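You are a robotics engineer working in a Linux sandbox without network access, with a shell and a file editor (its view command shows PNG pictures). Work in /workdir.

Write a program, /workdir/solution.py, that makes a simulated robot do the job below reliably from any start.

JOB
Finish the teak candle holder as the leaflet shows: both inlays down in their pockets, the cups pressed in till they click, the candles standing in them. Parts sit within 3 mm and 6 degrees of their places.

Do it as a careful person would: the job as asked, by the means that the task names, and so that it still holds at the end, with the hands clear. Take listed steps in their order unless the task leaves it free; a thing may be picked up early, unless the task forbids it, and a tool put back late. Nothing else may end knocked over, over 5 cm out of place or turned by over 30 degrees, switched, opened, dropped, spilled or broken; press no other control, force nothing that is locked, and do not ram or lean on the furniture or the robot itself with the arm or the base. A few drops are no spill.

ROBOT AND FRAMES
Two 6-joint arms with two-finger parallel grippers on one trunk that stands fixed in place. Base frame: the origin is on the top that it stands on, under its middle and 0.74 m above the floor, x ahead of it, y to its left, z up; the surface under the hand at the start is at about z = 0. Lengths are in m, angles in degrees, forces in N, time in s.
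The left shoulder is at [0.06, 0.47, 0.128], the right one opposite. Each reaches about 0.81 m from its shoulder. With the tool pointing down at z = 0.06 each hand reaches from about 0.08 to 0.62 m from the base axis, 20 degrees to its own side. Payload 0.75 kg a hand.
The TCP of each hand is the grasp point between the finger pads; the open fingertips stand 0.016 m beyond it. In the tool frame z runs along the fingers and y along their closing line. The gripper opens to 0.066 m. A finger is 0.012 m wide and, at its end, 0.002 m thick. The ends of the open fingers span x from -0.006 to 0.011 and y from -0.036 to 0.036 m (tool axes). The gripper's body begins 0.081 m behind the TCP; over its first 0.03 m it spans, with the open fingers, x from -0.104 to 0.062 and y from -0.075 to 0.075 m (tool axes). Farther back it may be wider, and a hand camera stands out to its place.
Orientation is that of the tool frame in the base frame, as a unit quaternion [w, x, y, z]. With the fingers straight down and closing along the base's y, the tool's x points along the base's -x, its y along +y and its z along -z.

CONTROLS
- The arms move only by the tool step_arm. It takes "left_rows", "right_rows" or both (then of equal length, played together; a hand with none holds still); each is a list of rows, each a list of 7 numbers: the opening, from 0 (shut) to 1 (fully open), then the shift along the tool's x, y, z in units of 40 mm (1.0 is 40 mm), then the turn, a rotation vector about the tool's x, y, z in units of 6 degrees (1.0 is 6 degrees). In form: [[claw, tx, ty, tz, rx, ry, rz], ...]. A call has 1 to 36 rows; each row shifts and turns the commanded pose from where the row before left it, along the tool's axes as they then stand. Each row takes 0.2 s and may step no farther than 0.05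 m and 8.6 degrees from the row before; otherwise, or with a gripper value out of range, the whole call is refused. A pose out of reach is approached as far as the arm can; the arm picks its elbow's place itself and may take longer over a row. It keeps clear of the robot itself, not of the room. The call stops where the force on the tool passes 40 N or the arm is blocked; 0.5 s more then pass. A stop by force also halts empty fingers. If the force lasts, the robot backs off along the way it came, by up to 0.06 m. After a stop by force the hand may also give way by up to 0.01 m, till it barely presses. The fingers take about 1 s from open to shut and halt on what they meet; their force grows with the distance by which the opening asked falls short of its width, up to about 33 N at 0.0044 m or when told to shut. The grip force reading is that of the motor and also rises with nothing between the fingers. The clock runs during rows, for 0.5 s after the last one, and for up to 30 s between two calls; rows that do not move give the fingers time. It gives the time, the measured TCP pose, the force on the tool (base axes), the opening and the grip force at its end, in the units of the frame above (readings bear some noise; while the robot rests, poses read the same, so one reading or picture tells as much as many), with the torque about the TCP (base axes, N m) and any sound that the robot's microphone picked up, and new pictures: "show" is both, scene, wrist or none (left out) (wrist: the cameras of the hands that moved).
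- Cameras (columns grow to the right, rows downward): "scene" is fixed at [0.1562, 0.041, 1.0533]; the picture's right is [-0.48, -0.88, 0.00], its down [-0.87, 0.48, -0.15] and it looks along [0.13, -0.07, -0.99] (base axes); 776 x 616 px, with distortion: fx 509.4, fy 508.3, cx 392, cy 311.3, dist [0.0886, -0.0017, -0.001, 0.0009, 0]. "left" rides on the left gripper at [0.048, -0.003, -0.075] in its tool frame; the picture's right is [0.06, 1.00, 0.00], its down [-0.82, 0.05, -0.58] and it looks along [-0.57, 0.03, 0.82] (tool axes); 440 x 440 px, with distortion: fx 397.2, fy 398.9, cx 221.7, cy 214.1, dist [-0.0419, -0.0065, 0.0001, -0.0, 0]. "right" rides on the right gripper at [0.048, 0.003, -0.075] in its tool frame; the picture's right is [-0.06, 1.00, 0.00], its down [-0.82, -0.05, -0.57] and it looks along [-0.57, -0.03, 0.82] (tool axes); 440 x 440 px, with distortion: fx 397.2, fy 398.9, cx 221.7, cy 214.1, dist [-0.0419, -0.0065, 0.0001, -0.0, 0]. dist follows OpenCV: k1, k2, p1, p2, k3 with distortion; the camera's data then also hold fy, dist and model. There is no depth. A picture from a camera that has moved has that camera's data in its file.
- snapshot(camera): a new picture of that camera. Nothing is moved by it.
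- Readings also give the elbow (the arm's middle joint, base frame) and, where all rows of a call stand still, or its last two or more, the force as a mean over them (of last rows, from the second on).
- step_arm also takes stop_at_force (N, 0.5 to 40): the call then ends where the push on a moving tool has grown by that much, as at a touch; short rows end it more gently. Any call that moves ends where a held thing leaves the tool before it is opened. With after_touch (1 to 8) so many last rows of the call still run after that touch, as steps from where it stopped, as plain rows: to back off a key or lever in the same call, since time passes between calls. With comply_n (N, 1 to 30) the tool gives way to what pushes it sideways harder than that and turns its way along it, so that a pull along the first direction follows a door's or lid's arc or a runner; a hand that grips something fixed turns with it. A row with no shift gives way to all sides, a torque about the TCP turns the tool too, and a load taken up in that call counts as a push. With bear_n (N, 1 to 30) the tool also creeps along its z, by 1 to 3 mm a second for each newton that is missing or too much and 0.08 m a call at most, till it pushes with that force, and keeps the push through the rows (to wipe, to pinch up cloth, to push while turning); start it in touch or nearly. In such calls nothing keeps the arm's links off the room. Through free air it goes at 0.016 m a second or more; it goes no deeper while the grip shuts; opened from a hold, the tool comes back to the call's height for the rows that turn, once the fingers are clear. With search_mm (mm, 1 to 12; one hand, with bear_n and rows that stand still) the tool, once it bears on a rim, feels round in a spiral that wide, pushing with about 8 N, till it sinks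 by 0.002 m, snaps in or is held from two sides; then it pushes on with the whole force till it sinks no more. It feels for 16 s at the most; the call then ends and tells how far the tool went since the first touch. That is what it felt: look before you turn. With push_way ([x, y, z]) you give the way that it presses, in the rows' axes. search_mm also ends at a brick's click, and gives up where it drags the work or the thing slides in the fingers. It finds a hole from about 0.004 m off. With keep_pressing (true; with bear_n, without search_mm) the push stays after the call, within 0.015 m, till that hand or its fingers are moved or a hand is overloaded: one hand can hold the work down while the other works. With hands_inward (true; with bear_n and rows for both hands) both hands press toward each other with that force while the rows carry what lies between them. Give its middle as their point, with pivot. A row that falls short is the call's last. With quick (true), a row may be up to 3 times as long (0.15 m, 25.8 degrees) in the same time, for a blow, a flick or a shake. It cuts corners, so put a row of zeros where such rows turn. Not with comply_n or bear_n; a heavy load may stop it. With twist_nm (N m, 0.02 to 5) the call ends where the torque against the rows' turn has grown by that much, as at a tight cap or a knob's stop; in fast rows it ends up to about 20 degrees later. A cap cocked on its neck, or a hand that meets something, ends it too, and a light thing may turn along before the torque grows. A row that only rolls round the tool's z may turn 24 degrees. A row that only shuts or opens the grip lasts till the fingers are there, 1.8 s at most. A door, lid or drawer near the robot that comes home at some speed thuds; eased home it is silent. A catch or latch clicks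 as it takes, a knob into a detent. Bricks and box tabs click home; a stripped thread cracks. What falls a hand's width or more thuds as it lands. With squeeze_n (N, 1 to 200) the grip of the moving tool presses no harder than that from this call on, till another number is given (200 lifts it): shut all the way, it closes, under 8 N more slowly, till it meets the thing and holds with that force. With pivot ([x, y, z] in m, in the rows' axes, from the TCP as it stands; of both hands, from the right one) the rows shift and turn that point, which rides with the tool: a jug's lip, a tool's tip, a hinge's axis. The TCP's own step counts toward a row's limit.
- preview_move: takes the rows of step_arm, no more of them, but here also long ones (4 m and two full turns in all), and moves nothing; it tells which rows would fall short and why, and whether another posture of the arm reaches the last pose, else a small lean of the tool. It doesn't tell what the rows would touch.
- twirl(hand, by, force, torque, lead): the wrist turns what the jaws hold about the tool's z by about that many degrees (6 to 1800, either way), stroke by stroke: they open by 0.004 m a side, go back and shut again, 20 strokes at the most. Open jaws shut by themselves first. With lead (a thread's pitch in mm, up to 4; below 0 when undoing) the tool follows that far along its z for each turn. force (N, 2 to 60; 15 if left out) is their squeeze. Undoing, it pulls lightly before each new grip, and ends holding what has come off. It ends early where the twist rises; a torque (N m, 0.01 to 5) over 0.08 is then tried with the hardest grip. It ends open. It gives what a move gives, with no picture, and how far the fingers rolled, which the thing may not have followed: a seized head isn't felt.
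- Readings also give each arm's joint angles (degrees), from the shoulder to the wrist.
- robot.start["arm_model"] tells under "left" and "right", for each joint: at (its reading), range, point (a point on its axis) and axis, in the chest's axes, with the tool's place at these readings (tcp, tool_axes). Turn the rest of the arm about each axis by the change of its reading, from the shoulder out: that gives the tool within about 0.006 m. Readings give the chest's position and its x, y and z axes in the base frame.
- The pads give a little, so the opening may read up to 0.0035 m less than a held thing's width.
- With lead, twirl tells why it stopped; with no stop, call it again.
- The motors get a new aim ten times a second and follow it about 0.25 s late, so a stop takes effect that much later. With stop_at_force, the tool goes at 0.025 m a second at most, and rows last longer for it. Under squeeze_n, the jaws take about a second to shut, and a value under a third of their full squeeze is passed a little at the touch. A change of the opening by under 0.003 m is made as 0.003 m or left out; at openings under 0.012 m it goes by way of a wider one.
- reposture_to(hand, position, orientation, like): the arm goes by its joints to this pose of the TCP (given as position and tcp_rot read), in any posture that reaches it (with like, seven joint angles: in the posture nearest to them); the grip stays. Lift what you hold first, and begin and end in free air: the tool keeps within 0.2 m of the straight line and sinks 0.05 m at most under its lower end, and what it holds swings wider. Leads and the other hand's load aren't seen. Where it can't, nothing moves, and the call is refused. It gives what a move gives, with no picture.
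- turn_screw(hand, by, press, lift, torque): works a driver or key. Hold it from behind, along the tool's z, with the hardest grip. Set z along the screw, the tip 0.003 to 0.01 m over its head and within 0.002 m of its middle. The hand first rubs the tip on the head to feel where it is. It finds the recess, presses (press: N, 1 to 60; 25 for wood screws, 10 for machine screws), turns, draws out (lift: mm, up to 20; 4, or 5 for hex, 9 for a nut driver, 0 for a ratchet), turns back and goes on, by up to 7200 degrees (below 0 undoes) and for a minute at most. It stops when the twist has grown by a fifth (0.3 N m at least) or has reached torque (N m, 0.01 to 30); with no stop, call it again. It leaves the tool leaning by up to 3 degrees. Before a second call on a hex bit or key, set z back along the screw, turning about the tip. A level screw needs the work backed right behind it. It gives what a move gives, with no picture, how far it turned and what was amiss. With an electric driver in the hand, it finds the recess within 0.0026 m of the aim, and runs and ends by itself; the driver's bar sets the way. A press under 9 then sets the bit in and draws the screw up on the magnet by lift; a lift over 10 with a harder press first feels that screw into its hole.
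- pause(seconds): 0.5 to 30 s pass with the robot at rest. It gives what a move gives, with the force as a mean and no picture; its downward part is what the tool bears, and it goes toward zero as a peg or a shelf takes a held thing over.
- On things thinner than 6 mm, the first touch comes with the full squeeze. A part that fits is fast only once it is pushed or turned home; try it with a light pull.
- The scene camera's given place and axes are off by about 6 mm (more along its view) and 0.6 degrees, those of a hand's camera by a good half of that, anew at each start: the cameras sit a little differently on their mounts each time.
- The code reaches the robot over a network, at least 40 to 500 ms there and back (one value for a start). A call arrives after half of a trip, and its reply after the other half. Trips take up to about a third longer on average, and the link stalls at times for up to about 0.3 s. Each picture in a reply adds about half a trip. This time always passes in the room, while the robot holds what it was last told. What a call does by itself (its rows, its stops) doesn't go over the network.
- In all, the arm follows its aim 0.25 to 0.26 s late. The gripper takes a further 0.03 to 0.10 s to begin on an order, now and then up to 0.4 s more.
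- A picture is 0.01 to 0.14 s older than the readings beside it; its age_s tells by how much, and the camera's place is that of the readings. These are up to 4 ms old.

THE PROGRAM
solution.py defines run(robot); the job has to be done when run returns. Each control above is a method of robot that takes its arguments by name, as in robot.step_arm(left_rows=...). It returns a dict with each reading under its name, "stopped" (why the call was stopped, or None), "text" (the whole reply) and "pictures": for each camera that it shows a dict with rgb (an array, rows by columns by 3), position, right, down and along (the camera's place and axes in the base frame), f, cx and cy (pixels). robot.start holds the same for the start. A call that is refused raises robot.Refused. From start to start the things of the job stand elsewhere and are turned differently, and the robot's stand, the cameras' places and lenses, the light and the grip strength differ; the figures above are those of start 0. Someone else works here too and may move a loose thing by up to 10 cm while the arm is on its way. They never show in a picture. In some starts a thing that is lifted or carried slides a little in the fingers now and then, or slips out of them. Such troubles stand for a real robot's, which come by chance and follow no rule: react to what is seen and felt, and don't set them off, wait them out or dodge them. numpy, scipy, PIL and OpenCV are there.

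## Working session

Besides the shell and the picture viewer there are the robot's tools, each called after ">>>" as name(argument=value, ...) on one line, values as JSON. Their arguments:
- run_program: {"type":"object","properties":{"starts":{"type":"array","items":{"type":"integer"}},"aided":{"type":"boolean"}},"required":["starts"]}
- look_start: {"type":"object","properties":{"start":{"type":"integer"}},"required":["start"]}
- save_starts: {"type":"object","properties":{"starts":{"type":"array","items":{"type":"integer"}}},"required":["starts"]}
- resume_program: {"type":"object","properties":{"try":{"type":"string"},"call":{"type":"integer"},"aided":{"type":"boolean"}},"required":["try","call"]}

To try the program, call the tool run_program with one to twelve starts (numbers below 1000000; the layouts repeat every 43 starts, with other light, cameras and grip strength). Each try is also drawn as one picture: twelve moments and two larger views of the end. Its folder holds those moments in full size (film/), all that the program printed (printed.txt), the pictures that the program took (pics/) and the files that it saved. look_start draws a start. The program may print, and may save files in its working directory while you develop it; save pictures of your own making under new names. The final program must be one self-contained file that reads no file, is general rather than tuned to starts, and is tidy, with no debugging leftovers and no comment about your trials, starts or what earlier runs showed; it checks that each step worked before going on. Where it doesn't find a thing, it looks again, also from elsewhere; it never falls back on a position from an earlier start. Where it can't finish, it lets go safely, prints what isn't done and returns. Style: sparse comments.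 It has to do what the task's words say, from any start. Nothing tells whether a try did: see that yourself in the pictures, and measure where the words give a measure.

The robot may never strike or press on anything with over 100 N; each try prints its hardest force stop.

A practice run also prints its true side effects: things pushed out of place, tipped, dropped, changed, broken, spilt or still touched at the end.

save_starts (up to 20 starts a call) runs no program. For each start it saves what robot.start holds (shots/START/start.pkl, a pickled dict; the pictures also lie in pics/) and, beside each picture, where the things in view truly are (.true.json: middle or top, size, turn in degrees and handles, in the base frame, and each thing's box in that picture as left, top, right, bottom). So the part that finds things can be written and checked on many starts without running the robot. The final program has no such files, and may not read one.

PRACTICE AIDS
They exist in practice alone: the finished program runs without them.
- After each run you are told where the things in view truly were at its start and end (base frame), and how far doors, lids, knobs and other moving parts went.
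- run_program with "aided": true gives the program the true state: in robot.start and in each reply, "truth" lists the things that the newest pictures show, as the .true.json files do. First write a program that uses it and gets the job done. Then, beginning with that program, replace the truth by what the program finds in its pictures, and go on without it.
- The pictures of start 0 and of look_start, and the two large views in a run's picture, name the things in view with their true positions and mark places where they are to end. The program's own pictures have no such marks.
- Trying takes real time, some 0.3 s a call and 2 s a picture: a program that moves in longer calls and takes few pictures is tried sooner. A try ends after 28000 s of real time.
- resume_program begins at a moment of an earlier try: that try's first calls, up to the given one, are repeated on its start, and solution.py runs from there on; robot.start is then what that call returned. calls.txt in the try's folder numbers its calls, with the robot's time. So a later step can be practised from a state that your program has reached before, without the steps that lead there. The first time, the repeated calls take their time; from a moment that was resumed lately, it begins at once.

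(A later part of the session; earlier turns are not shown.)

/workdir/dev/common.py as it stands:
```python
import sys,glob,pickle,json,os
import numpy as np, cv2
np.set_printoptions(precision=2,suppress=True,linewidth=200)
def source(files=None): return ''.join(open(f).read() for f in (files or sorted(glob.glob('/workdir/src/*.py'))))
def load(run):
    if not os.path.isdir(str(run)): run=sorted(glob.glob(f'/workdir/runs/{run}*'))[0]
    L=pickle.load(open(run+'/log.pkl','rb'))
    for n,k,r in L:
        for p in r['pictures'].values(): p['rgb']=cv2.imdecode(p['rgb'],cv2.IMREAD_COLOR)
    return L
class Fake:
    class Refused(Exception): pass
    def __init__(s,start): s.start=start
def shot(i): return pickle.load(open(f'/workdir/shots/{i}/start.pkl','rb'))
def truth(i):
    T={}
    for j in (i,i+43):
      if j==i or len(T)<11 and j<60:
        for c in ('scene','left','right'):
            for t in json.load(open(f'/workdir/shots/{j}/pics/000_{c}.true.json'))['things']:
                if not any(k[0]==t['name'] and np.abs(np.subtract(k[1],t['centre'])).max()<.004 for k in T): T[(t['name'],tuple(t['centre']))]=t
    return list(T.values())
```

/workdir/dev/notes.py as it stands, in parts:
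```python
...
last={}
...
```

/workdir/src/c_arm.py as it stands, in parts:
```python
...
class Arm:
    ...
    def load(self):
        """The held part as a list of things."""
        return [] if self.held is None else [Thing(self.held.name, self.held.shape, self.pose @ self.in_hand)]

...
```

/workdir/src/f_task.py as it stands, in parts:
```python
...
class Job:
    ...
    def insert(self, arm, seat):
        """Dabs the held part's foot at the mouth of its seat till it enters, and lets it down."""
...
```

>>> run_program(starts=[44,45,47,50,51,52,63,73], aided=true)

```text
start 44: the program ran to its end; ended at 656 s after 204 calls; force stops 0; side effects: none; picture: runs/013_start44/film.png
truly, at the start (base frame, m): teak slab middle [0.366, -0.031, 0.054], turned -131.0 degrees; butterfly inlay middle [0.479, 0.159, 0.021], turned -127.0 degrees; butterfly inlay middle [0.192, 0.273, 0.02], turned 70.0 degrees; short candle middle [0.37, -0.268, 0.064], turned -90.0 degrees; middling candle middle [0.371, -0.333, 0.079], turned -90.0 degrees; tall candle middle [0.37, -0.203, 0.094], turned -90.0 degrees; brass candle cup middle [0.246, 0.167, 0.028], turned -73.0 degrees; brass candle cup middle [0.33, 0.209, 0.028], turned 45.0 degrees; brass candle cup middle [0.391, 0.402, 0.028], turned 122.0 degrees; candle work board middle [0.369, 0.002, 0.017], turned -90.0 degrees; candle holder leaflet middle [0.659, -0.012, 0.133], turned -88.0 degrees
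truly, at the end (base frame, m): teak slab middle [0.368, -0.024, 0.054], turned -131.0 degrees; butterfly inlay middle [0.336, -0.06, 0.099], turned 49.0 degrees; butterfly inlay middle [0.399, 0.011, 0.099], turned 49.0 degrees; short candle middle [0.305, -0.095, 0.142], turned -91.0 degrees; middling candle middle [0.371, -0.333, 0.079], turned -90.0 degrees; tall candle middle [0.37, -0.203, 0.094], turned -90.0 degrees; brass candle cup middle [0.43, 0.047, 0.1], turned -107.0 degrees; brass candle cup middle [0.305, -0.095, 0.1], turned -14.0 degrees; brass candle cup middle [0.368, -0.024, 0.1], turned 88.0 degrees; candle work board middle [0.369, 0.002, 0.017], turned -90.0 degrees; candle holder leaflet middle [0.659, -0.012, 0.133], turned -88.0 degrees
no steady view of the short candle
no steady view of the short candle
no steady view of the short candle
no steady view of the short candle
no steady view of the short candle
no steady view of the short candle
no steady view of the short candle
CRASH    ~^^^^^^^^^
  File "solution.py", line 1661, in deliver
    raise Trouble(f'the {name} is not in place')
<run_path>.Trouble: the short candle is not in place

wall 966 cpu 148 pics 147

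start 45: the program ran to its end; ended at 595 s after 180 calls; force stops 0; side effects: none; picture: runs/013_start45/film.png
truly, at the start (base frame, m): teak slab middle [0.349, -0.074, 0.054], turned -91.0 degrees; butterfly inlay middle [0.425, -0.088, 0.021], turned 2.0 degrees; butterfly inlay middle [0.254, 0.25, 0.021], turned 20.0 degrees; short candle middle [0.365, -0.344, 0.064], turned -91.0 degrees; middling candle middle [0.364, -0.409, 0.079], turned -91.0 degrees; tall candle middle [0.366, -0.279, 0.094], turned -91.0 degrees; brass candle cup middle [0.451, 0.174, 0.028], turned 69.0 degrees; brass candle cup middle [0.171, 0.074, 0.017], turned -135.0 degrees; brass candle cup middle [0.289, 0.143, 0.028], turned -143.0 degrees; candle work board middle [0.369, -0.074, 0.017], turned -91.0 degrees; candle holder leaflet middle [0.662, -0.065, 0.133], turned -90.0 degrees
truly, at the end (base frame, m): teak slab middle [0.349, -0.074, 0.054], turned -91.0 degrees; butterfly inlay middle [0.349, -0.121, 0.099], turned 89.0 degrees; butterfly inlay middle [0.35, -0.026, 0.099], turned -91.0 degrees; short candle middle [0.35, 0.021, 0.142], turned -123.0 degrees; middling candle middle [0.349, -0.074, 0.157], turned -55.0 degrees; tall candle middle [0.347, -0.169, 0.172], turned -80.0 degrees; brass candle cup middle [0.35, 0.021, 0.1], turned 33.0 degrees; brass candle cup middle [0.349, -0.074, 0.1], turned 66.0 degrees; brass candle cup middle [0.347, -0.169, 0.1], turned -173.0 degrees
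lost sight of the inlay
the inlay is not where it was
wall 810 cpu 100 pics 122

start 47: the program ran to its end; ended at 624 s after 217 calls; force stops 3, the hardest at 41 N; side effects: none; picture: runs/013_start47/film.png
truly, at the start (base frame, m): teak slab middle [0.413, -0.016, 0.054], turned 122.0 degrees; butterfly inlay middle [0.334, 0.293, 0.021], turned 52.0 degrees; butterfly inlay middle [0.217, 0.306, 0.021], turned 110.0 degrees; short candle middle [0.347, -0.274, 0.064], turned -92.0 degrees; middling candle middle [0.345, -0.339, 0.079], turned -92.0 degrees; tall candle middle [0.349, -0.209, 0.094], turned -92.0 degrees; brass candle cup middle [0.231, 0.133, 0.028], turned 123.0 degrees; brass candle cup middle [0.468, 0.241, 0.028], turned -149.0 degrees; brass candle cup middle [0.364, 0.382, 0.028], turned 64.0 degrees; candle work board middle [0.356, -0.004, 0.017], turned -92.0 degrees; candle holder leaflet middle [0.662, -0.015, 0.133], turned -90.0 degrees
truly, at the end (base frame, m): teak slab middle [0.415, -0.008, 0.054], turned 120.0 degrees; butterfly inlay middle [0.439, -0.049, 0.099], turned 120.0 degrees; butterfly inlay middle [0.392, 0.034, 0.099], turned 120.0 degrees; short candle middle [0.368, 0.075, 0.142], turned 20.0 degrees; middling candle middle [0.415, -0.008, 0.157], turned -142.0 degrees; tall candle middle [0.29, -0.025, 0.02], turned -7.0 degrees; brass candle cup middle [0.415, -0.008, 0.1], turned 122.0 degrees; brass candle cup middle [0.368, 0.074, 0.1], turned -178.0 degrees; brass candle cup middle [0.463, -0.09, 0.1], turned 93.0 degrees; candle work board middle [0.357, -0.004, 0.017], turned -92.0 degrees; candle holder leaflet middle [0.662, -0.015, 0.133], turned -90.0 degrees
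the short candle cannot be placed as it is held
the right arm was stopped: stopped in row 11 (right hand): the force on the tool passed its limit at 40 N (the readings are from after the stop); the commanded pose is now the measured one
the tall candle cannot be placed as it is held
the right arm was stopped: stopped in row 2 (right hand): the force on the tool passed its limit at 41 N (the readings are from after the stop); the commanded pose is now the measured one
the right arm was stopped: stopped in row 9 (right hand): the force on the tool passed its limit at 40 N (the readings are from after the stop); the commanded pose is now the measured one
the tall candle is not where it was
the tall candle is out of reach
the tall candle is out of reach
the tall candle is out of reach
CRASH     ~^^^^^^^^^
  File "solution.py", line 1661, in deliver
    raise Trouble(f'the {name} is not in place')
<run_path>.Trouble: the tall candle is not in place

wall 1020 cpu 147 pics 156

start 50: the program ran to its end; ended at 137 s after 34 calls; force stops 0; side effects: none; picture: runs/013_start50/film.png
truly, at the start (base frame, m): teak slab middle [0.397, -0.022, 0.054], turned 35.0 degrees; butterfly inlay middle [0.239, 0.151, 0.021], turned 64.0 degrees; butterfly inlay middle [0.17, 0.3, 0.012], turned -168.0 degrees; short candle middle [0.345, -0.295, 0.064], turned -93.0 degrees; middling candle middle [0.342, -0.36, 0.079], turned -93.0 degrees; tall candle middle [0.348, -0.23, 0.094], turned -93.0 degrees; brass candle cup middle [0.447, 0.22, 0.028], turned 126.0 degrees; brass candle cup middle [0.414, 0.28, 0.028], turned -12.0 degrees; brass candle cup middle [0.404, 0.348, 0.028], turned 130.0 degrees; candle work board middle [0.357, -0.025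, 0.017], turned -93.0 degrees; candle holder leaflet middle [0.662, -0.015, 0.133], turned -90.0 degrees
truly, at the end (base frame, m): teak slab middle [0.396, -0.023, 0.054], turned 35.0 degrees; butterfly inlay middle [0.435, 0.005, 0.099], turned 36.0 degrees; butterfly inlay middle [0.17, 0.3, 0.012], turned -168.0 degrees; short candle middle [0.345, -0.295, 0.064], turned -93.0 degrees; middling candle middle [0.342, -0.36, 0.079], turned -93.0 degrees; tall candle middle [0.348, -0.23, 0.094], turned -93.0 degrees; brass candle cup middle [0.447, 0.22, 0.028], turned 126.0 degrees; brass candle cup middle [0.414, 0.28, 0.028], turned -12.0 degrees; brass candle cup middle [0.404, 0.348, 0.028], turned 130.0 degrees; candle work board middle [0.357, -0.025, 0.017], turned -93.0 degrees
the inlay is out of reach
the inlay is out of reach
the inlay is out of reach
the inlay is out of reach
the inlay is out of reach
the inlay is out of reach
the inlay is out of reach
the inlay is out of reach
CRASH           ~^^^^^^^^^
  File "solution.py", line 1661, in deliver
    raise Trouble(f'the {name} is not in place')
<run_path>.Trouble: the inlay is not in place

wall 252 cpu 51 pics 25

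start 51: the program ran to its end; ended at 936 s after 309 calls; force stops 0; side effects: none; picture: runs/013_start51/film.png
truly, at the start (base frame, m): teak slab middle [0.448, -0.19, 0.054], turned -89.0 degrees; butterfly inlay middle [0.225, 0.114, 0.021], turned 23.0 degrees; butterfly inlay middle [0.321, 0.423, 0.012], turned 85.0 degrees; short candle middle [0.372, -0.283, 0.064], turned -90.0 degrees; middling candle middle [0.372, -0.348, 0.079], turned -90.0 degrees; tall candle middle [0.373, -0.218, 0.094], turned -90.0 degrees; brass candle cup middle [0.313, 0.182, 0.028], turned -134.0 degrees; brass candle cup middle [0.469, 0.06, 0.028], turned 95.0 degrees; brass candle cup middle [0.45, 0.337, 0.028], turned 130.0 degrees; candle work board middle [0.374, -0.013, 0.017], turned -90.0 degrees; candle holder leaflet middle [0.662, -0.015, 0.133], turned -90.0 degrees
truly, at the end (base frame, m): teak slab middle [0.441, -0.174, 0.054], turned -84.0 degrees; butterfly inlay middle [0.437, -0.127, 0.099], turned 96.0 degrees; butterfly inlay middle [0.446, -0.222, 0.099], turned -84.0 degrees; short candle middle [0.432, -0.079, 0.142], turned -153.0 degrees; middling candle middle [0.441, -0.174, 0.157], turned -77.0 degrees; tall candle middle [0.451, -0.269, 0.172], turned -112.0 degrees; brass candle cup middle [0.441, -0.174, 0.1], turned -112.0 degrees; brass candle cup middle [0.45, -0.269, 0.1], turned 110.0 degrees; brass candle cup middle [0.432, -0.08, 0.1], turned 49.0 degrees
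the inlay does not go in
the slab does not show
the slab does not show
the slab does not show
the slab does not show
the slab does not show
wall 1421 cpu 198 pics 219

start 52: the program ran to its end; ended at 799 s after 228 calls; force stops 1, the hardest at 40 N; side effects: none; picture: runs/013_start52/film.png
truly, at the start (base frame, m): teak slab middle [0.46, -0.062, 0.054], turned 111.0 degrees; butterfly inlay middle [0.465, 0.263, 0.021], turned 151.0 degrees; butterfly inlay middle [0.206, 0.234, 0.021], turned 162.0 degrees; short candle middle [0.373, -0.337, 0.064], turned -89.0 degrees; middling candle middle [0.374, -0.402, 0.079], turned -89.0 degrees; tall candle middle [0.372, -0.272, 0.094], turned -89.0 degrees; brass candle cup middle [0.226, -0.177, 0.028], turned -178.0 degrees; brass candle cup middle [0.447, 0.15, 0.028], turned 7.0 degrees; brass candle cup middle [0.212, 0.158, 0.028], turned -91.0 degrees; candle work board middle [0.369, -0.067, 0.017], turned -89.0 degrees; candle holder leaflet middle [0.668, -0.029, 0.133], turned -90.0 degrees
truly, at the end (base frame, m): teak slab middle [0.449, -0.076, 0.054], turned 111.0 degrees; butterfly inlay middle [0.466, -0.12, 0.099], turned 111.0 degrees; butterfly inlay middle [0.432, -0.032, 0.099], turned 111.0 degrees; short candle middle [0.483, -0.165, 0.142], turned 163.0 degrees; middling candle middle [0.373, -0.402, 0.079], turned -89.0 degrees; tall candle middle [0.372, -0.272, 0.094], turned -89.0 degrees; brass candle cup middle [0.483, -0.165, 0.1], turned -156.0 degrees; brass candle cup middle [0.449, -0.076, 0.1], turned 62.0 degrees; brass candle cup middle [0.415, 0.012, 0.1], turned -90.0 degrees; candle work board middle [0.369, -0.067, 0.017],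 turned -89.0 degrees; candle holder leaflet middle [0.668, -0.029, 0.133], turned -90.0 degrees
the slab does not show
the cup does not click
the slab does not show
no steady view of the short candle
no steady view of the short candle
no steady view of the short candle
no steady view of the short candle
no steady view of the short candle
no steady view of the short candle
no steady view of the short candle
CRASH    ~^^^^^^^^^
  File "solution.py", line 1661, in deliver
    raise Trouble(f'the {name} is not in place')
<run_path>.Trouble: the short candle is not in place

wall 1175 cpu 149 pics 156

start 63: the program ran to its end; ended at 839 s after 211 calls; force stops 0; side effects: none; picture: runs/013_start63/film.png
truly, at the start (base frame, m): teak slab middle [0.45, 0.023, 0.054], turned 80.0 degrees; butterfly inlay middle [0.193, 0.162, 0.019], turned 93.0 degrees; butterfly inlay middle [0.206, 0.287, 0.021], turned 18.0 degrees; short candle middle [0.372, -0.335, 0.064], turned -90.0 degrees; middling candle middle [0.372, -0.4, 0.079], turned -90.0 degrees; tall candle middle [0.372, -0.27, 0.094], turned -90.0 degrees; brass candle cup middle [0.343, 0.106, 0.028], turned -166.0 degrees; brass candle cup middle [0.382, 0.377, 0.017], turned 14.0 degrees; brass candle cup middle [0.43, 0.226, 0.028], turned 115.0 degrees; candle work board middle [0.372, -0.065, 0.017], turned -90.0 degrees; candle holder leaflet middle [0.658, -0.03, 0.133], turned -90.0 degrees
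truly, at the end (base frame, m): teak slab middle [0.446, 0.022, 0.054], turned 80.0 degrees; butterfly inlay middle [0.438, -0.025, 0.099], turned 80.0 degrees; butterfly inlay middle [0.455, 0.069, 0.099], turned -101.0 degrees; short candle middle [0.37, -0.33, 0.065], turned -101.0 degrees; middling candle middle [0.365, -0.401, 0.079], turned -90.0 degrees; tall candle middle [0.369, -0.283, 0.094], turned -102.0 degrees; brass candle cup middle [0.463, 0.116, 0.1], turned 164.0 degrees; brass candle cup middle [0.429, -0.071, 0.1], turned 174.0 degrees; brass candle cup middle [0.446, 0.022, 0.1], turned 71.0 degrees; candle work board middle [0.368, -0.066, 0.017], turned -91.0 degrees; candle holder leaflet middle [0.658, -0.03, 0.133], turned -90.0 degrees
the grasp of the short candle failed
the short candle is not where it was
no short candle found
the short candle is not where it was
the short candle is not where it was
no short candle found
no short candle found
lost sight of the short candle
CRASH    ~^^^^^^^^^
  File "solution.py", line 1661, in deliver
    raise Trouble(f'the {name} is not in place')
<run_path>.Trouble: the short candle is not in place

wall 1176 cpu 243 pics 156

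start 73: the program ran to its end; ended at 431 s after 161 calls; force stops 0; side effects: none; picture: runs/013_start73/film.png
truly, at the start (base frame, m): teak slab middle [0.312, -0.01, 0.054], turned 74.0 degrees; butterfly inlay middle [0.491, 0.292, 0.021], turned -56.0 degrees; butterfly inlay middle [0.246, 0.366, 0.021], turned 29.0 degrees; short candle middle [0.376, -0.266, 0.064], turned -90.0 degrees; middling candle middle [0.376, -0.331, 0.079], turned -90.0 degrees; tall candle middle [0.377, -0.201, 0.094], turned -90.0 degrees; brass candle cup middle [0.267, 0.243, 0.028], turned 95.0 degrees; brass candle cup middle [0.464, 0.081, 0.028], turned -170.0 degrees; brass candle cup middle [0.464, 0.022, 0.028], turned 102.0 degrees; candle work board middle [0.378, 0.004, 0.017], turned -90.0 degrees; candle holder leaflet middle [0.662, 0.035, 0.133], turned -90.0 degrees
truly, at the end (base frame, m): teak slab middle [0.312, -0.01, 0.054], turned 74.0 degrees; butterfly inlay middle [0.325, 0.035, 0.099], turned -106.0 degrees; butterfly inlay middle [0.299, -0.056, 0.099], turned -107.0 degrees; short candle middle [0.337, 0.081, 0.142], turned 13.0 degrees; middling candle middle [0.312, -0.01, 0.157], turned 92.0 degrees; tall candle middle [0.286, -0.102, 0.172], turned -73.0 degrees; brass candle cup middle [0.337, 0.081, 0.1], turned 53.0 degrees; brass candle cup middle [0.286, -0.102, 0.1], turned -130.0 degrees; brass candle cup middle [0.312, -0.01, 0.1], turned 68.0 degrees
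lost sight of the inlay
the inlay is not where it was
wall 656 cpu 86 pics 112
```

```bash
cd /workdir && cp solution.py dev/sol_013.py && cat > dev/sp.sh <<'E'
#!/bin/bash
# sp.sh RUN FROM TO : compact spy lines
awk -v a=${2:-0} -v b=${3:-9999} '$1+0>=a && $1+0<=b' /workdir/runs/$1*/spy.txt | sed -e 's/  */ /g; s/\[ /[/g; s/ \]/]/g; s/hold //; s/slab //; s/\. / /g; s/\.\]/]/g; s/ candle//g' | cut -c1-${W:-130}
E
chmod +x dev/sp.sh; dev/sp.sh 013_start44 | grep -v -e inspect -e plan | head -100
```

```text
 11 survey [366.3 -34.6] -131.9 [('inl', [481.0, 153.0], 1), ('mid', [373.0, -351.0], 3), ('cup', [332.0, 205.0], 1), ('cup', [248
 20 picked open 46.8 F 29.6 off [0.8 -0.2 0.4 0.2 0.1 0.1]
 35 picked open 46.8 F 30.1 off [-0.7 0.1 -0 -0.3 0.2 -0.4]
 36 miss [1 2.1 29.6 -0.7 -0.8 -0.1] 0.84 0.88/235 Fz 1.8 tip [0.9 0 14.7] -0.0
 37 miss [0.5 -3.1 19.4 0.1 0.3 0.4] 0.84 0.87/234 Fz 1.7 tip [0.9 -0 14.7] -0.0
 38 miss [-0.2 1.1 10.6 -0.1 -0.2 -0.1] 0.87 0.87/231 Fz 2.7 tip [1.1 0 14.8] 0.6
 39 miss [0.1 0.2 10.7 -0.2 0.2 -0.4] 0.87 0.88/231 Fz 1.7 tip [1.1 0 14.9] 0.6
 40 miss [0.2 -0.1 11 0 0.2 0] 0.87 0.86/231 Fz 2.8 tip [1.1 0.1 14.8] 0.8
 41 miss [-1.5 -0.5 11 -0.1 0.6 0.2] 0.84 0.87/233 Fz 9.1 tip [1.2 0.1 14.8] 0.8
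 42 miss [0.8 -0.3 10.3 0 0.5 -0.2] 0.86 0.88/210 Fz 2.9 tip [1.1 0 14.8] 0.7
 43 miss [-0.1 -0.6 10.1 0.1 0.2 0] 0.86 0.88/232 Fz 2.3 tip [1.1 0 14.9] 0.7
 44 miss [0 -0.5 8.5 0.1 0.3 0.1] 0.86 0.84/231 Fz 1.8 tip [1.1 0 14.9] 0.7
 45 miss [-0.1 -0.3 2.1 0 0.3 0.1] 0.89 0.84/217 Fz 3.6 tip [1.3 0.1 14.7] 0.9
 46 miss [-0.2 -0.5 -0.5 -0.3 0.5 0.2] 0.90 0.84/216 Fz 4.2 tip [1.3 0.1 14.7] 1.0
 47 push 8 0 [0.9 1.5 9.6]
 51 FITTED inlay t 181.5
 59 picked open 46.8 F 30.3 off [1 -0.1 0.6 -0.5 0.3 0.3]
 75 picked open 46.8 F 30.3 off [0.6 0.1 -0.4 -0.7 -0.6 -0.7]
 76 miss [-0.8 -3 34 -0.4 -1.3 -0.5] 0.74 0.71/67 Fz 2.5 tip [5.1 -0.3 15.3] 15.2
 77 miss [-0.7 2.2 21.1 0.5 -0.4 0.5] 0.75 0.61/80 Fz 2.1 tip [5.2 -0.2 15] 14.9
 78 miss [1.6 0.5 6.8 1.1 -0.5 1] 0.78 0.68/98 Fz 2.8 tip [5.1 -0.1 15] 14.3
 79 miss [1.9 0.3 0.1 1.3 -0.5 1] 0.83 0.66/98 Fz 5.8 tip [5.1 0 14.9] 14.3
 80 push 8 0 [-3.3 -4.2 6.9]
 84 FITTED inlay t 266.1
 92 picked open 26.8 F 30.0 off [-0.4 -0 0.6 -0.2 -0.2 -0.1]
 93 miss [-2.1 1.2 41.4 0.2 -0.5 0] 0.82 0.74/113 Fz 2.8 tip [8.3 -0.1 23.4] 15.3
 94 miss [-0 1.7 19.1 -0.2 -0.4 0] 0.85 0.66/84 Fz 3.6 tip [8.4 -0 23.3] 15.4
 95 miss [0.1 -0.5 13 0.3 0.1 0] 0.86 0.65/72 Fz 2.5 tip [8.3 0 23.3] 15.2
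 96 miss [0.7 -1.2 2.7 0.4 -0 0] 0.87 0.71/55 Fz 2.7 tip [8.3 -0.1 23.3] 15.2
 97 miss [-0 -0.9 2.3 -0.1 -0.1 -0] 0.88 0.67/51 Fz 10.2 tip [8.9 -0 23.1] 16.3
 98 TEXT ['heard: snap']
 98 push 18 0.0 [3.9 -10 21.1]
102 FITTED cup t 310.2
109 picked open 26.4 F 30.8 off [0.4 -0 1 -0.1 0.2 -0]
110 miss [-1.6 1.7 26.9 -0.7 0.9 0] 0.84 0.75/167 Fz 2.1 tip [7.4 0 23] 14.9
111 miss [-2.7 -0.7 17.9 -0.5 0.2 -0] 0.86 0.69/137 Fz 1.4 tip [7.5 -0.1 22.9] 14.9
112 miss [-0.8 -0.1 12.9 -0.1 0 0] 0.85 0.68/125 Fz 1.4 tip [7.5 0.1 23] 15.0
113 miss [-0.7 0.1 12 0.8 -0.3 0] 0.85 0.68/124 Fz 5.4 tip [7.5 -0 23] 14.9
114 miss [-0.7 0.2 12.1 1.5 -0.6 -0] 0.84 0.67/127 Fz 6.6 tip [7.5 0 22.9] 14.9
115 push 7 3 [-0.8 1.8 -3.6]
115 miss [-1.5 -3 9.2 1 -1.7 0] 0.85 0.46/109 Fz -3.6 tip [7.2 -0.4 23.1] 14.1
116 miss [-1.1 -1.6 4.5 0.9 -2 0] 0.86 0.00/0 Fz 8.8 tip [7.4 -0.4 23] 14.6
117 miss [-0.9 -1.2 3.7 0.7 -2.1 -0] 0.85 0.47/99 Fz 9.7 tip [7.6 -0.3 22.9] 14.9
118 miss [1.2 -0.4 3.1 0.6 -2.2 0] 0.86 0.53/98 Fz 7.6 tip [7.6 -0.3 22.9] 15.0
119 push 7 3 [-4.3 7 4.9]
119 miss [0.1 -0.5 1.5 0.9 -1.4 -0] 0.85 0.70/100 Fz 4.9 tip [7.2 0 22.8] 14.3
120 TEXT ['heard: snap']
120 push 18 0.0 [-0.5 -1 13.9]
124 FITTED cup t 366.9
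131 picked open 26.8 F 30.1 off [-0.2 -0 0.3 -0.1 0 -0.4]
147 picked open 26.4 F 30.2 off [-0.6 0.1 -0.1 -0.4 -0.1 -0.4]
148 miss [-3.2 -7.5 40.8 0.3 0.8 -0] 0.76 0.85/546 Fz 1.2 tip [0.8 -0.2 24] 0.2
149 miss [-0.1 0.7 25.1 0.3 -0.5 0] 0.79 0.86/473 Fz 2.3 tip [0.8 -0.2 24] 0.2
150 miss [-0 0.4 12.7 -0 0.2 -0] 0.87 0.85/421 Fz 3.2 tip [0.8 -0.2 23.9] 0.2
151 miss [-0 0.4 12 0.5 1.3 0] 0.86 0.85/422 Fz 16.3 tip [1.1 0.1 23.7] 0.6
152 miss [-0.5 0.4 1.7 0.1 2.1 0] 0.88 0.81/331 Fz 3.8 tip [1.2 0.2 23.7] 0.8
153 TEXT ['heard: snap']
153 push 18 0.0 [1.2 3.7 18]
157 FITTED cup t 450.6
166 picked open 20.0 F 30.0 off [-0.3 0 0.8 0.1 0.4 -0.1]
167 miss [0.8 4.4 53.5 0.4 0.2 -0] 0.89 0.86/283 Fz 2.2 tip [-0.1 0.1 64.8] -0.6
168 miss [-1.1 1.1 36.2 0.3 0 0] 0.89 0.83/326 Fz 2.6 tip [-0.1 0.1 64.8] -0.6
169 miss [-0.3 -0.3 26.3 0 0.1 -0] 0.89 0.85/328 Fz 1.8 tip [-0.2 0 64.7] -0.6
170 miss [-0.2 -0.2 16.2 0.1 0.1 0] 0.78 0.85/336 Fz 2.9 tip [-0 -0 64.8] -0.5
171 miss [-0.4 -0.8 4.6 -0 0.4 0] 0.86 0.85/355 Fz 2.1 tip [-0.1 -0 64.7] -0.6
172 miss [-1 -0.9 0.1 0.1 0.6 0] 0.82 0.85/362 Fz 11.4 tip [0.2 -0 64.7] -0.4
180 TROUBLE approach no steady view of the short
184 TROUBLE approach no steady view of the short
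188 TROUBLE approach no steady view of the short
192 TROUBLE approach no steady view of the short
196 TROUBLE approach no steady view of the short
200 TROUBLE approach no steady view of the short
204 TROUBLE approach no steady view of the short
204 TROUBLE deliver the short is not in place
Traceback (most recent call last):
 File "solution.py", line 1750, in run
 _run(rec)
 ~~~~^^^^^
 File "solution.py", line 1679, in run
 Job(robot).run()
 ~~~~~~~~~~~~~~^^
 File "solution.py", line 1673, in run
 self.deliver(name, [sockets[name]])
 ~~~~~~~~~~~~^^^^^^^^^^^^^^^^^^^^^^^
 File "solution.py", line 1694, in g
 try: r = f(*a, **k)
 ~^^^^^^^^^
 File "solution.py", line 1661, in deliver
 raise Trouble(f'the {name} is not in place')
<run_path>.Trouble: the short is not in place
```

```bash
cd /workdir && dev/sp.sh 013_start51 | grep -v -e inspect | sed -n '2,62p' | cut -c1-88
```

```text
 22 plan inlay [223.6 110.7 19] lean 2 right tilt 20 final 0 cost 1.0
 24 plan inlay [225.2 116.9 16.6] lean 1 right tilt 20 final 0 cost 0.9
 32 picked open 46.9 F 28.9 off [-0.3 0.1 -0.6 0.2 -0.3 -0.3]
 33 miss [-2.1 -1.3 37.2 -0.1 0.6 -0.7] 0.79 0.91/61 Fz 3.3 tip [8.2 0 15.2] 21.8
 34 miss [2 1.7 17.5 0.1 -0.5 0.3] 0.84 0.73/74 Fz 2.5 tip [8.1 0.1 15.2] 21.6
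 35 miss [0.2 -0.6 9.8 -0.1 0.3 -0.7] 0.83 0.72/82 Fz 4.2 tip [8.5 0.1 14.8] 22.0
 36 miss [0.1 0.2 11.2 -0 0 0.1] 0.81 0.71/80 Fz 7.9 tip [8.4 0.1 14.9] 21.9
 37 miss [0.5 -0.2 10.6 0 -0 -0] 0.82 0.66/82 Fz 9.8 tip [8.5 0.1 14.8] 22.0
 38 miss [0.2 0.1 10.9 -0.1 -0.1 0.1] 0.79 0.60/80 Fz 6.8 tip [8.5 0.1 14.8] 22.0
 39 miss [0.2 -0 11 -0 0 -0.1] 0.77 0.63/81 Fz 7.7 tip [8.4 0.1 14.9] 22.0
 40 miss [0.2 0.1 11 -0.1 0.1 0.1] 0.78 0.59/80 Fz 5.5 tip [8.5 0.1 14.8] 22.1
 41 miss [0.2 0 11 -0 -0 -0] 0.79 0.64/80 Fz 4.6 tip [8.5 0.1 14.9] 22.1
 42 miss [0.2 0.7 11.2 -0.1 -0.3 0.5] 0.83 0.60/79 Fz 7.6 tip [8.4 0.2 14.9] 22.0
 43 miss [0.1 0.1 11.2 -0 -0.1 0.2] 0.80 0.67/80 Fz 8.0 tip [8.5 0.1 14.7] 22.1
 44 miss [0 -0 11.2 -0.2 -0.2 -0.3] 0.80 0.65/79 Fz 8.7 tip [8.6 0.1 14.7] 22.1
 45 miss [0 0.3 11.2 -0 0.2 0.3] 0.80 0.54/80 Fz 6.6 tip [8.5 0.1 14.8] 22.1
 46 miss [0.1 0.3 11.1 -0 0.1 0.2] 0.78 0.58/80 Fz 4.2 tip [8.4 0.1 14.9] 22.1
 47 miss [0.5 -0 10.7 0.1 0 0.2] 0.81 0.58/80 Fz 5.1 tip [8.5 0.2 14.8] 22.1
 48 miss [0.5 -0.1 10.6 -0 0.2 -0] 0.81 0.56/81 Fz 4.2 tip [8.6 0.1 14.7] 22.2
 49 miss [0.4 -0.4 10.7 0 -0 -0.2] 0.80 0.62/82 Fz 4.7 tip [8.5 0.1 14.8] 22.1
 50 miss [0.3 0 10.7 -0.2 0.3 -0] 0.83 0.53/82 Fz 4.8 tip [8.6 0.1 14.7] 22.3
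 51 miss [-0.1 -0.1 11.3 0.1 0.2 0.1] 0.82 0.45/80 Fz 3.3 tip [8.6 0.1 14.7] 22.3
 52 miss [0.4 -0.5 10.7 0.3 0.1 -0.2] 0.83 0.54/81 Fz 4.6 tip [8.6 0.1 14.7] 22.2
 53 miss [0.7 -0.4 10.4 0.1 -0.1 -0.3] 0.81 0.56/82 Fz 4.4 tip [8.6 0.1 14.7] 22.2
 54 miss [-0.1 0 11.3 -0.1 0 -0] 0.79 0.60/79 Fz 4.0 tip [8.6 0.1 14.7] 22.3
 55 miss [-0 0.1 11.3 0.1 -0.1 0.2] 0.80 0.66/79 Fz 3.2 tip [8.6 0.1 14.7] 22.2
 56 miss [-0.2 -0 11.5 0.1 -0 0] 0.79 0.65/78 Fz 6.3 tip [8.6 0 14.6] 22.3
 57 miss [-0 0.1 11.3 0.2 -0 0.2] 0.80 0.63/79 Fz 4.0 tip [8.5 0.1 14.8] 22.2
 58 miss [-0.4 1.5 11.2 0.2 -0 -0.1] 0.78 0.58/69 Fz 3.0 tip [8.6 0.1 14.8] 22.3
 58 TROUBLE insert the inlay does not go in
 66 plan inlay [355 40 21] lean 0 right tilt 10 final 0 cost 0.2
 67 plan inlay [356.6 41.3 18.6] lean 1 right tilt 10 final 0 cost 0.2
 73 picked open 46.9 F 29.0 off [-0.4 0 1.6 0.2 -0.1 0]
 74 miss [-3.1 -5 29 0.5 1.2 -0.7] 0.80 0.81/78 Fz 2.6 tip [4.1 -0.1 14.3] 11.2
 75 miss [2.5 0.8 25.2 -0.4 -0.2 0.3] 0.82 0.76/78 Fz 2.4 tip [4.1 -0 14.1] 11.2
 76 miss [0 -0.1 7.4 -0 0.4 -0.2] 0.82 0.72/95 Fz 2.9 tip [4.6 -0 13.6] 11.8
 77 miss [0.3 -0.4 -0.4 0.1 0.1 -0.1] 0.88 0.73/94 Fz 9.1 tip [4.8 0 13.4] 11.9
 78 push 8 0 [-0.4 1.8 13.8]
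 82 FITTED inlay t 302.4
 82 plan inlay [322.3 425.1 10.7] lean 90 left tilt 55 final None cost 3.8
 84 plan inlay [322.3 425.1 10.5] lean 90 left tilt 55 final None cost 3.8
 91 picked open 46.9 F 29.2 off [-1 0.1 -0.1 -0.3 0.1 0]
 98 plan inlay [315 40 21] lean 0 right tilt 5 final 0 cost 0.2
100 plan inlay [316.7 39.1 19.2] lean 1 right tilt 5 final 0 cost 0.2
109 picked open 46.9 F 29.0 off [-1.1 0 -0.4 0.5 0.5 0.1]
110 miss [0.2 2.9 35.8 0 -1 -0.1] 0.72 0.83/268 Fz 1.4 tip [2.9 0.1 15.8] 5.8
111 miss [0.3 0.4 18.6 -0.3 0.3 0.2] 0.73 0.83/289 Fz 3.7 tip [2.8 0.2 15.8] 5.7
112 miss [-0.4 0.4 7.6 -0.5 -0.9 0.3] 0.83 0.81/287 Fz 3.0 tip [3.3 0.2 15.8] 6.7
113 miss [-0.3 0.3 -0.7 -0.3 -0.9 0.3] 0.88 0.79/261 Fz 6.1 tip [3.6 0.2 15.4] 6.9
114 push 8 0 [1.4 1 12.6]
118 FITTED inlay t 400.6
118 plan cup [469.2 60.6 27.1] lean 1 right tilt 30 final 2 cost 1.2
119 plan cup [468.6 60.3 27.4] lean 0 right tilt 30 final 2 cost 1.2
127 picked open 26.4 F 28.2 off [1.7 -0.1 2 0.2 0.2 -0.3]
128 miss [1.6 3.7 42.3 0.2 1.1 -0] 0.87 0.73/91 Fz -0.7 tip [13.8 0.2 19.4] 29.9
129 miss [-0.3 -0.9 24.1 -0.5 -0 0] 0.87 0.67/79 Fz 2.5 tip [13.9 0.2 19.4] 30.0
130 miss [0.3 -0 12 0.2 -0.5 -0] 0.89 0.76/66 Fz 3.0 tip [13.9 0.2 19.3] 30.0
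131 miss [0.8 0.7 1.7 -0 -0.1 0] 0.88 0.75/59 Fz 2.9 tip [13.9 0.2 19.4] 29.9
132 TEXT ['heard: snap']
132 push 18 0.0 [5 7.9 19.3]
136 FITTED cup t 445.3
```

```bash
cd /workdir && cat dev/notes.py; cat > dev/t_slabmove.py <<'E'
import sys; sys.path.insert(0,'dev')
import pickle,glob,numpy as np
for run in sys.argv[1:]:
  for d in sorted(glob.glob(f'runs/{run}*')):
    L=pickle.load(open(d+'/log.pkl','rb')); last={}; out=[]
    for i,(n,k,r) in enumerate(L):
        for t in r.get('truth',[]):
            if t['name'] in ('teak slab','candle work board'):
                c=np.array(t['centre'][:2])*1e3; key=t['name'][:4]
                if key in last and np.abs(c-last[key]).max()>0.9: out.append('%d%s(%+.0f,%+.0f)'%(i,'' if key=='teak' else 'B',*(c-last[key]))); last[key]=c
                last.setdefault(key,c)
    print(d[5:],' '.join(out))
E
python3 dev/t_slabmove.py 013; python3 - <<'E'
import pickle
L=pickle.load(open('/workdir/runs/013_start51/log.pkl','rb')); print(L[41][2]['truth'][0])
E
```

```text
"""usage: notes.py rundir [call numbers or a-b] [tag=..] [k=1] -> pics/z.png"""
import sys; sys.path.insert(0,'/workdir/dev')
from common import *
exec(source()); exec(open('/workdir/dev/viz.py').read())
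run=sys.argv[1]; opts=dict(a.split('=') for a in sys.argv[2:] if '=' in a)
want=set()
for a in sys.argv[2:]:
    if '=' not in a:
        lo,_,hi=a.partition('-'); want|=set(range(int(lo),int(hi or lo)+1))
if not os.path.isdir(run): run='/workdir/runs/'+run
L=pickle.load(open(run+'/log.pkl','rb')); N=pickle.load(open(run+'/note.pkl','rb')); k=float(opts.get('k',1)); ims=[]
last={}
for n in N:
    if (not want or n[0] in want) and opts.get('tag','') in n[1]: last[n[0]]=n
for c in sorted(want):
    if c not in last and c<len(L):
        for side,p in L[c][2]['pictures'].items():
            if side!='scene': last[c]=(c,'',side,np.eye(4),np.eye(4),0,[])
for call,tag,side,pose,mount,opening,things in [last[c] for c in sorted(last)]:
    p=dict(L[call][2]['pictures'][side]); p['rgb']=cv2.imdecode(p['rgb'],cv2.IMREAD_COLOR)
    v=View(p,pose@mount); im=canvas(v,k) if k!=1 else canvas(v)
    T=[Thing(n,{'slab':SLAB,'rack':RACK,**SHAPES}[n],q) for n,q in things]
    if not opts.get('bare'):
      for t in T:
        if t.name!='rack' and carry(inv(v.pose),t.centre)[2]>.02: draw(im,v,t,[o for o in T if o is not t],k=k)
    if 'crop' in opts:
        u0,v0,w=[int(int(x)*k) for x in opts['crop'].split(',')]; im=im[v0:v0+w,u0:u0+w]
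    ims.append(label(im,f'{call} {side[0]} {tag}'))
w=int(opts.get('w',4)); ims+=[0*ims[0]]*(-len(ims)%w if len(ims)>w else 0)
cv2.imwrite('/workdir/pics/z.png',np.vstack([np.hstack(ims[i:i+w]) for i in range(0,len(ims),w)]))
013_start44 115(+2,+6) 120(-1,+1) 152(+1,+0)
013_start45 
013_start47 21B(+1,+0) 55(+4,+6) 86(-2,+2)
013_start50 27(+0,-1) 29(-1,+0)
013_start51 188(-3,-2) 190(+0,-1) 208(-2,+4) 209(-1,+5) 210(-1,+9) 211(+0,+1)
013_start52 137(+0,-1) 138(-3,-3) 139(-3,-4) 140(-1,-1) 142(-1,-2) 162(-3,-3)
013_start63 133(-4,-1) 133B(-4,-1)
013_start73 
{'name': 'teak slab', 'centre': [0.448, -0.19, 0.054], 'size': [0.27, 0.09, 0.09], 'yaw': -89.0, 'tilt': 0, 'foot_top_z': [0.009, 0.099]}
```

```bash
cd /workdir && python3 dev/notes.py 013_start51 41 k=2 w=2 && cp pics/z.png pics/z1.png && python3 dev/notes.py 013_start51 41 k=2 bare=1 && python3 -c "
import cv2,numpy as np
a,b=cv2.imread('pics/z1.png'),cv2.imread('pics/z.png'); cv2.imwrite('pics/z.png',np.hstack([a[:600,100:800],b[:600,100:800]]))"; dev/sp.sh 013_start51 185 215 | grep -v -e inspect| cut -c1-88;  dev/sp.sh 013_start52 128 165 | grep -v -e inspect| cut -c1-88
```

```text
185 miss [-0.2 -0 13.4 -0.1 0.3 -0] 0.87 0.73/94 Fz 2.5 tip [13.7 0.1 23] 25.1
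186 miss [-0.6 -0.1 11.8 -1.1 1 -0] 0.89 0.80/93 Fz 13.3 tip [13.7 0.5 22.8] 25.1
187 miss [-0.4 -0.1 11.9 -1.7 1.1 -0] 0.88 0.81/88 Fz 15.5 tip [14.1 0.8 22.4] 25.8
188 push 7 3 [2.6 3.7 5.7]
188 miss [2.3 0.5 2.5 -0.7 1.8 0] 0.91 0.67/107 Fz 5.7 tip [13.1 0.2 22.8] 24.2
189 TEXT ['heard: snap']
189 push 18 0.0 [4.3 7.7 19]
193 FITTED cup t 588.6
193 plan cup [453.5 337.2 25.9] lean 1 left tilt 35 final 0 cost 2.3
195 plan cup [449.8 339.8 25.4] lean 0 left tilt 35 final 0 cost 2.2
201 picked open 25.7 F 29.3 off [1.2 0.1 0.3 -0.2 0.4 0.2]
202 miss [-6.4 1.9 36 -1 1.2 -0] 0.78 0.78/109 Fz -4.2 tip [16.5 -0.3 19.9] 34.7
203 miss [-3.7 3.2 19 0.2 0.9 0] 0.79 0.72/83 Fz 2.6 tip [16.6 -0.1 19.7] 34.7
204 miss [0.8 -0.1 19 -0 -0 -0] 0.79 0.66/84 Fz 1.5 tip [16.7 -0.2 19.7] 34.8
205 miss [0 -0.5 12.7 -0.4 -0.3 0] 0.82 0.66/68 Fz 0.7 tip [16.7 -0.2 19.7] 34.8
206 miss [1.3 -0.2 2.7 -0.7 -0.2 0] 0.83 0.65/54 Fz 1.0 tip [16.7 -0.2 19.8] 34.8
207 miss [0.8 -0.9 1.9 -0.2 -0.5 0] 0.83 0.61/50 Fz 2.8 tip [16.6 -0.2 19.8] 34.8
208 push 18 0.0 [5.2 -6.9 12]
209 push 24 0.0 [12.6 -19.8 18.3]
210 TEXT ['heard: snap']
210 push 29 2.5 [13.2 -17 27.3]
214 FITTED cup t 656.3
214 plan short [372.5 -278.4 59.2] lean 1 right tilt -52 final 0 cost 2.7
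129 picked open 25.9 F 32.8 off [2.2 -0 0.8 0.4 0.3 -0.4]
130 miss [-2.1 -1.9 34.5 0.6 -0.6 -0] 0.85 0.88/127 Fz -3.3 tip [5.6 0.3 23.2] 15.0
131 miss [-2 -3.2 18.5 -0.1 -0.1 0] 0.87 0.87/158 Fz 1.9 tip [5.6 0.3 23.2] 14.9
132 miss [-0.6 0.1 19 -0 0.5 -0] 0.87 0.87/161 Fz 2.3 tip [5.6 0.3 23.1] 15.0
133 miss [0.4 0.6 13.1 -0.2 0.4 -0] 0.84 0.87/178 Fz 0.0 tip [5.5 0.3 23.2] 14.6
134 miss [-0 0.7 6 -0.3 0.8 0] 0.85 0.85/185 Fz 2.1 tip [5.4 0.2 23.3] 14.6
135 miss [-0.5 -0.2 1.8 -0.8 1.3 -0] 0.85 0.84/192 Fz 3.2 tip [5.5 0.2 23.3] 14.7
136 push 18 0.0 [5.7 8.1 8.9]
137 push 24 0.0 [14.4 16.3 17.4]
138 push 30 2.5 [9 10.1 21.8]
139 push 36 2.5 [14.4 14.8 31.1]
140 TROUBLE send the right arm was stopped: stopped in row 14 (right hand): the force on
141 TEXT ['stops so far: 1, the hardest at 40 N']
141 push 34 2.5 [2.6 3.1 22.4]
141 TROUBLE press the cup does not click
142 TEXT ['stops so far: 1, the hardest at 40 N']
143 TEXT ['stops so far: 1, the hardest at 40 N']
144 TEXT ['stops so far: 1, the hardest at 40 N']
145 TEXT ['stops so far: 1, the hardest at 40 N']
146 TEXT ['stops so far: 1, the hardest at 40 N']
147 TEXT ['stops so far: 1, the hardest at 40 N']
148 TEXT ['stops so far: 1, the hardest at 40 N']
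149 TEXT ['stops so far: 1, the hardest at 40 N']
149 plan cup [315 -40 27.5] lean 0 right tilt 15 final 0 cost 0.8
150 TEXT ['stops so far: 1, the hardest at 40 N']
150 plan cup [315.5 -38.3 26.9] lean 0 right tilt 15 final 0 cost 0.8
151 TEXT ['stops so far: 1, the hardest at 40 N']
152 TEXT ['stops so far: 1, the hardest at 40 N']
153 TEXT ['stops so far: 1, the hardest at 40 N']
154 TEXT ['stops so far: 1, the hardest at 40 N']
155 TEXT ['stops so far: 1, the hardest at 40 N']
156 TEXT ['stops so far: 1, the hardest at 40 N']
156 picked open 25.6 F 33.0 off [1 0 2 0 0.2 0.5]
157 TEXT ['stops so far: 1, the hardest at 40 N']
157 miss [-11.7 2.8 40.1 -0.7 -0.1 -0] 0.87 0.83/98 Fz -6.5 tip [6.8 0.1 22.1] 14.9
158 TEXT ['stops so far: 1, the hardest at 40 N']
158 miss [0.4 0 20.4 -0.1 -0.1 0] 0.86 0.86/154 Fz 2.2 tip [6.9 0.1 22.1] 15.0
159 TEXT ['stops so far: 1, the hardest at 40 N']
159 miss [-0.6 0.7 17.2 0.6 0.4 -0] 0.87 0.86/157 Fz 2.8 tip [6.8 0.1 22.1] 14.9
160 TEXT ['stops so far: 1, the hardest at 40 N']
160 miss [-0.3 0.4 15.4 0.6 0.2 -0] 0.86 0.86/163 Fz 3.7 tip [6.8 0.1 22.1] 14.8
161 TEXT ['stops so far: 1, the hardest at 40 N']
161 miss [-0.3 0.3 15.2 1.1 0.7 0] 0.85 0.85/165 Fz 6.8 tip [6.8 0.1 22.1] 14.8
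162 TEXT ['stops so far: 1, the hardest at 40 N']
162 push 7 3 [3.9 3 -0.7]
162 miss [0.7 0.8 7.8 1.4 -0.2 0] 0.86 0.83/179 Fz -0.7 tip [6.3 0.1 22.3] 14.1
163 TEXT ['stops so far: 1, the hardest at 40 N']
163 miss [0.1 0.8 1.7 1.8 -0.1 -0] 0.86 0.81/193 Fz 8.8 tip [6.4 0.1 22.2] 14.1
164 TEXT ['heard: snap', 'stops so far: 1, the hardest at 40 N']
164 push 18 0.0 [7.4 8 19]
165 TEXT ['stops so far: 1, the hardest at 40 N']
```

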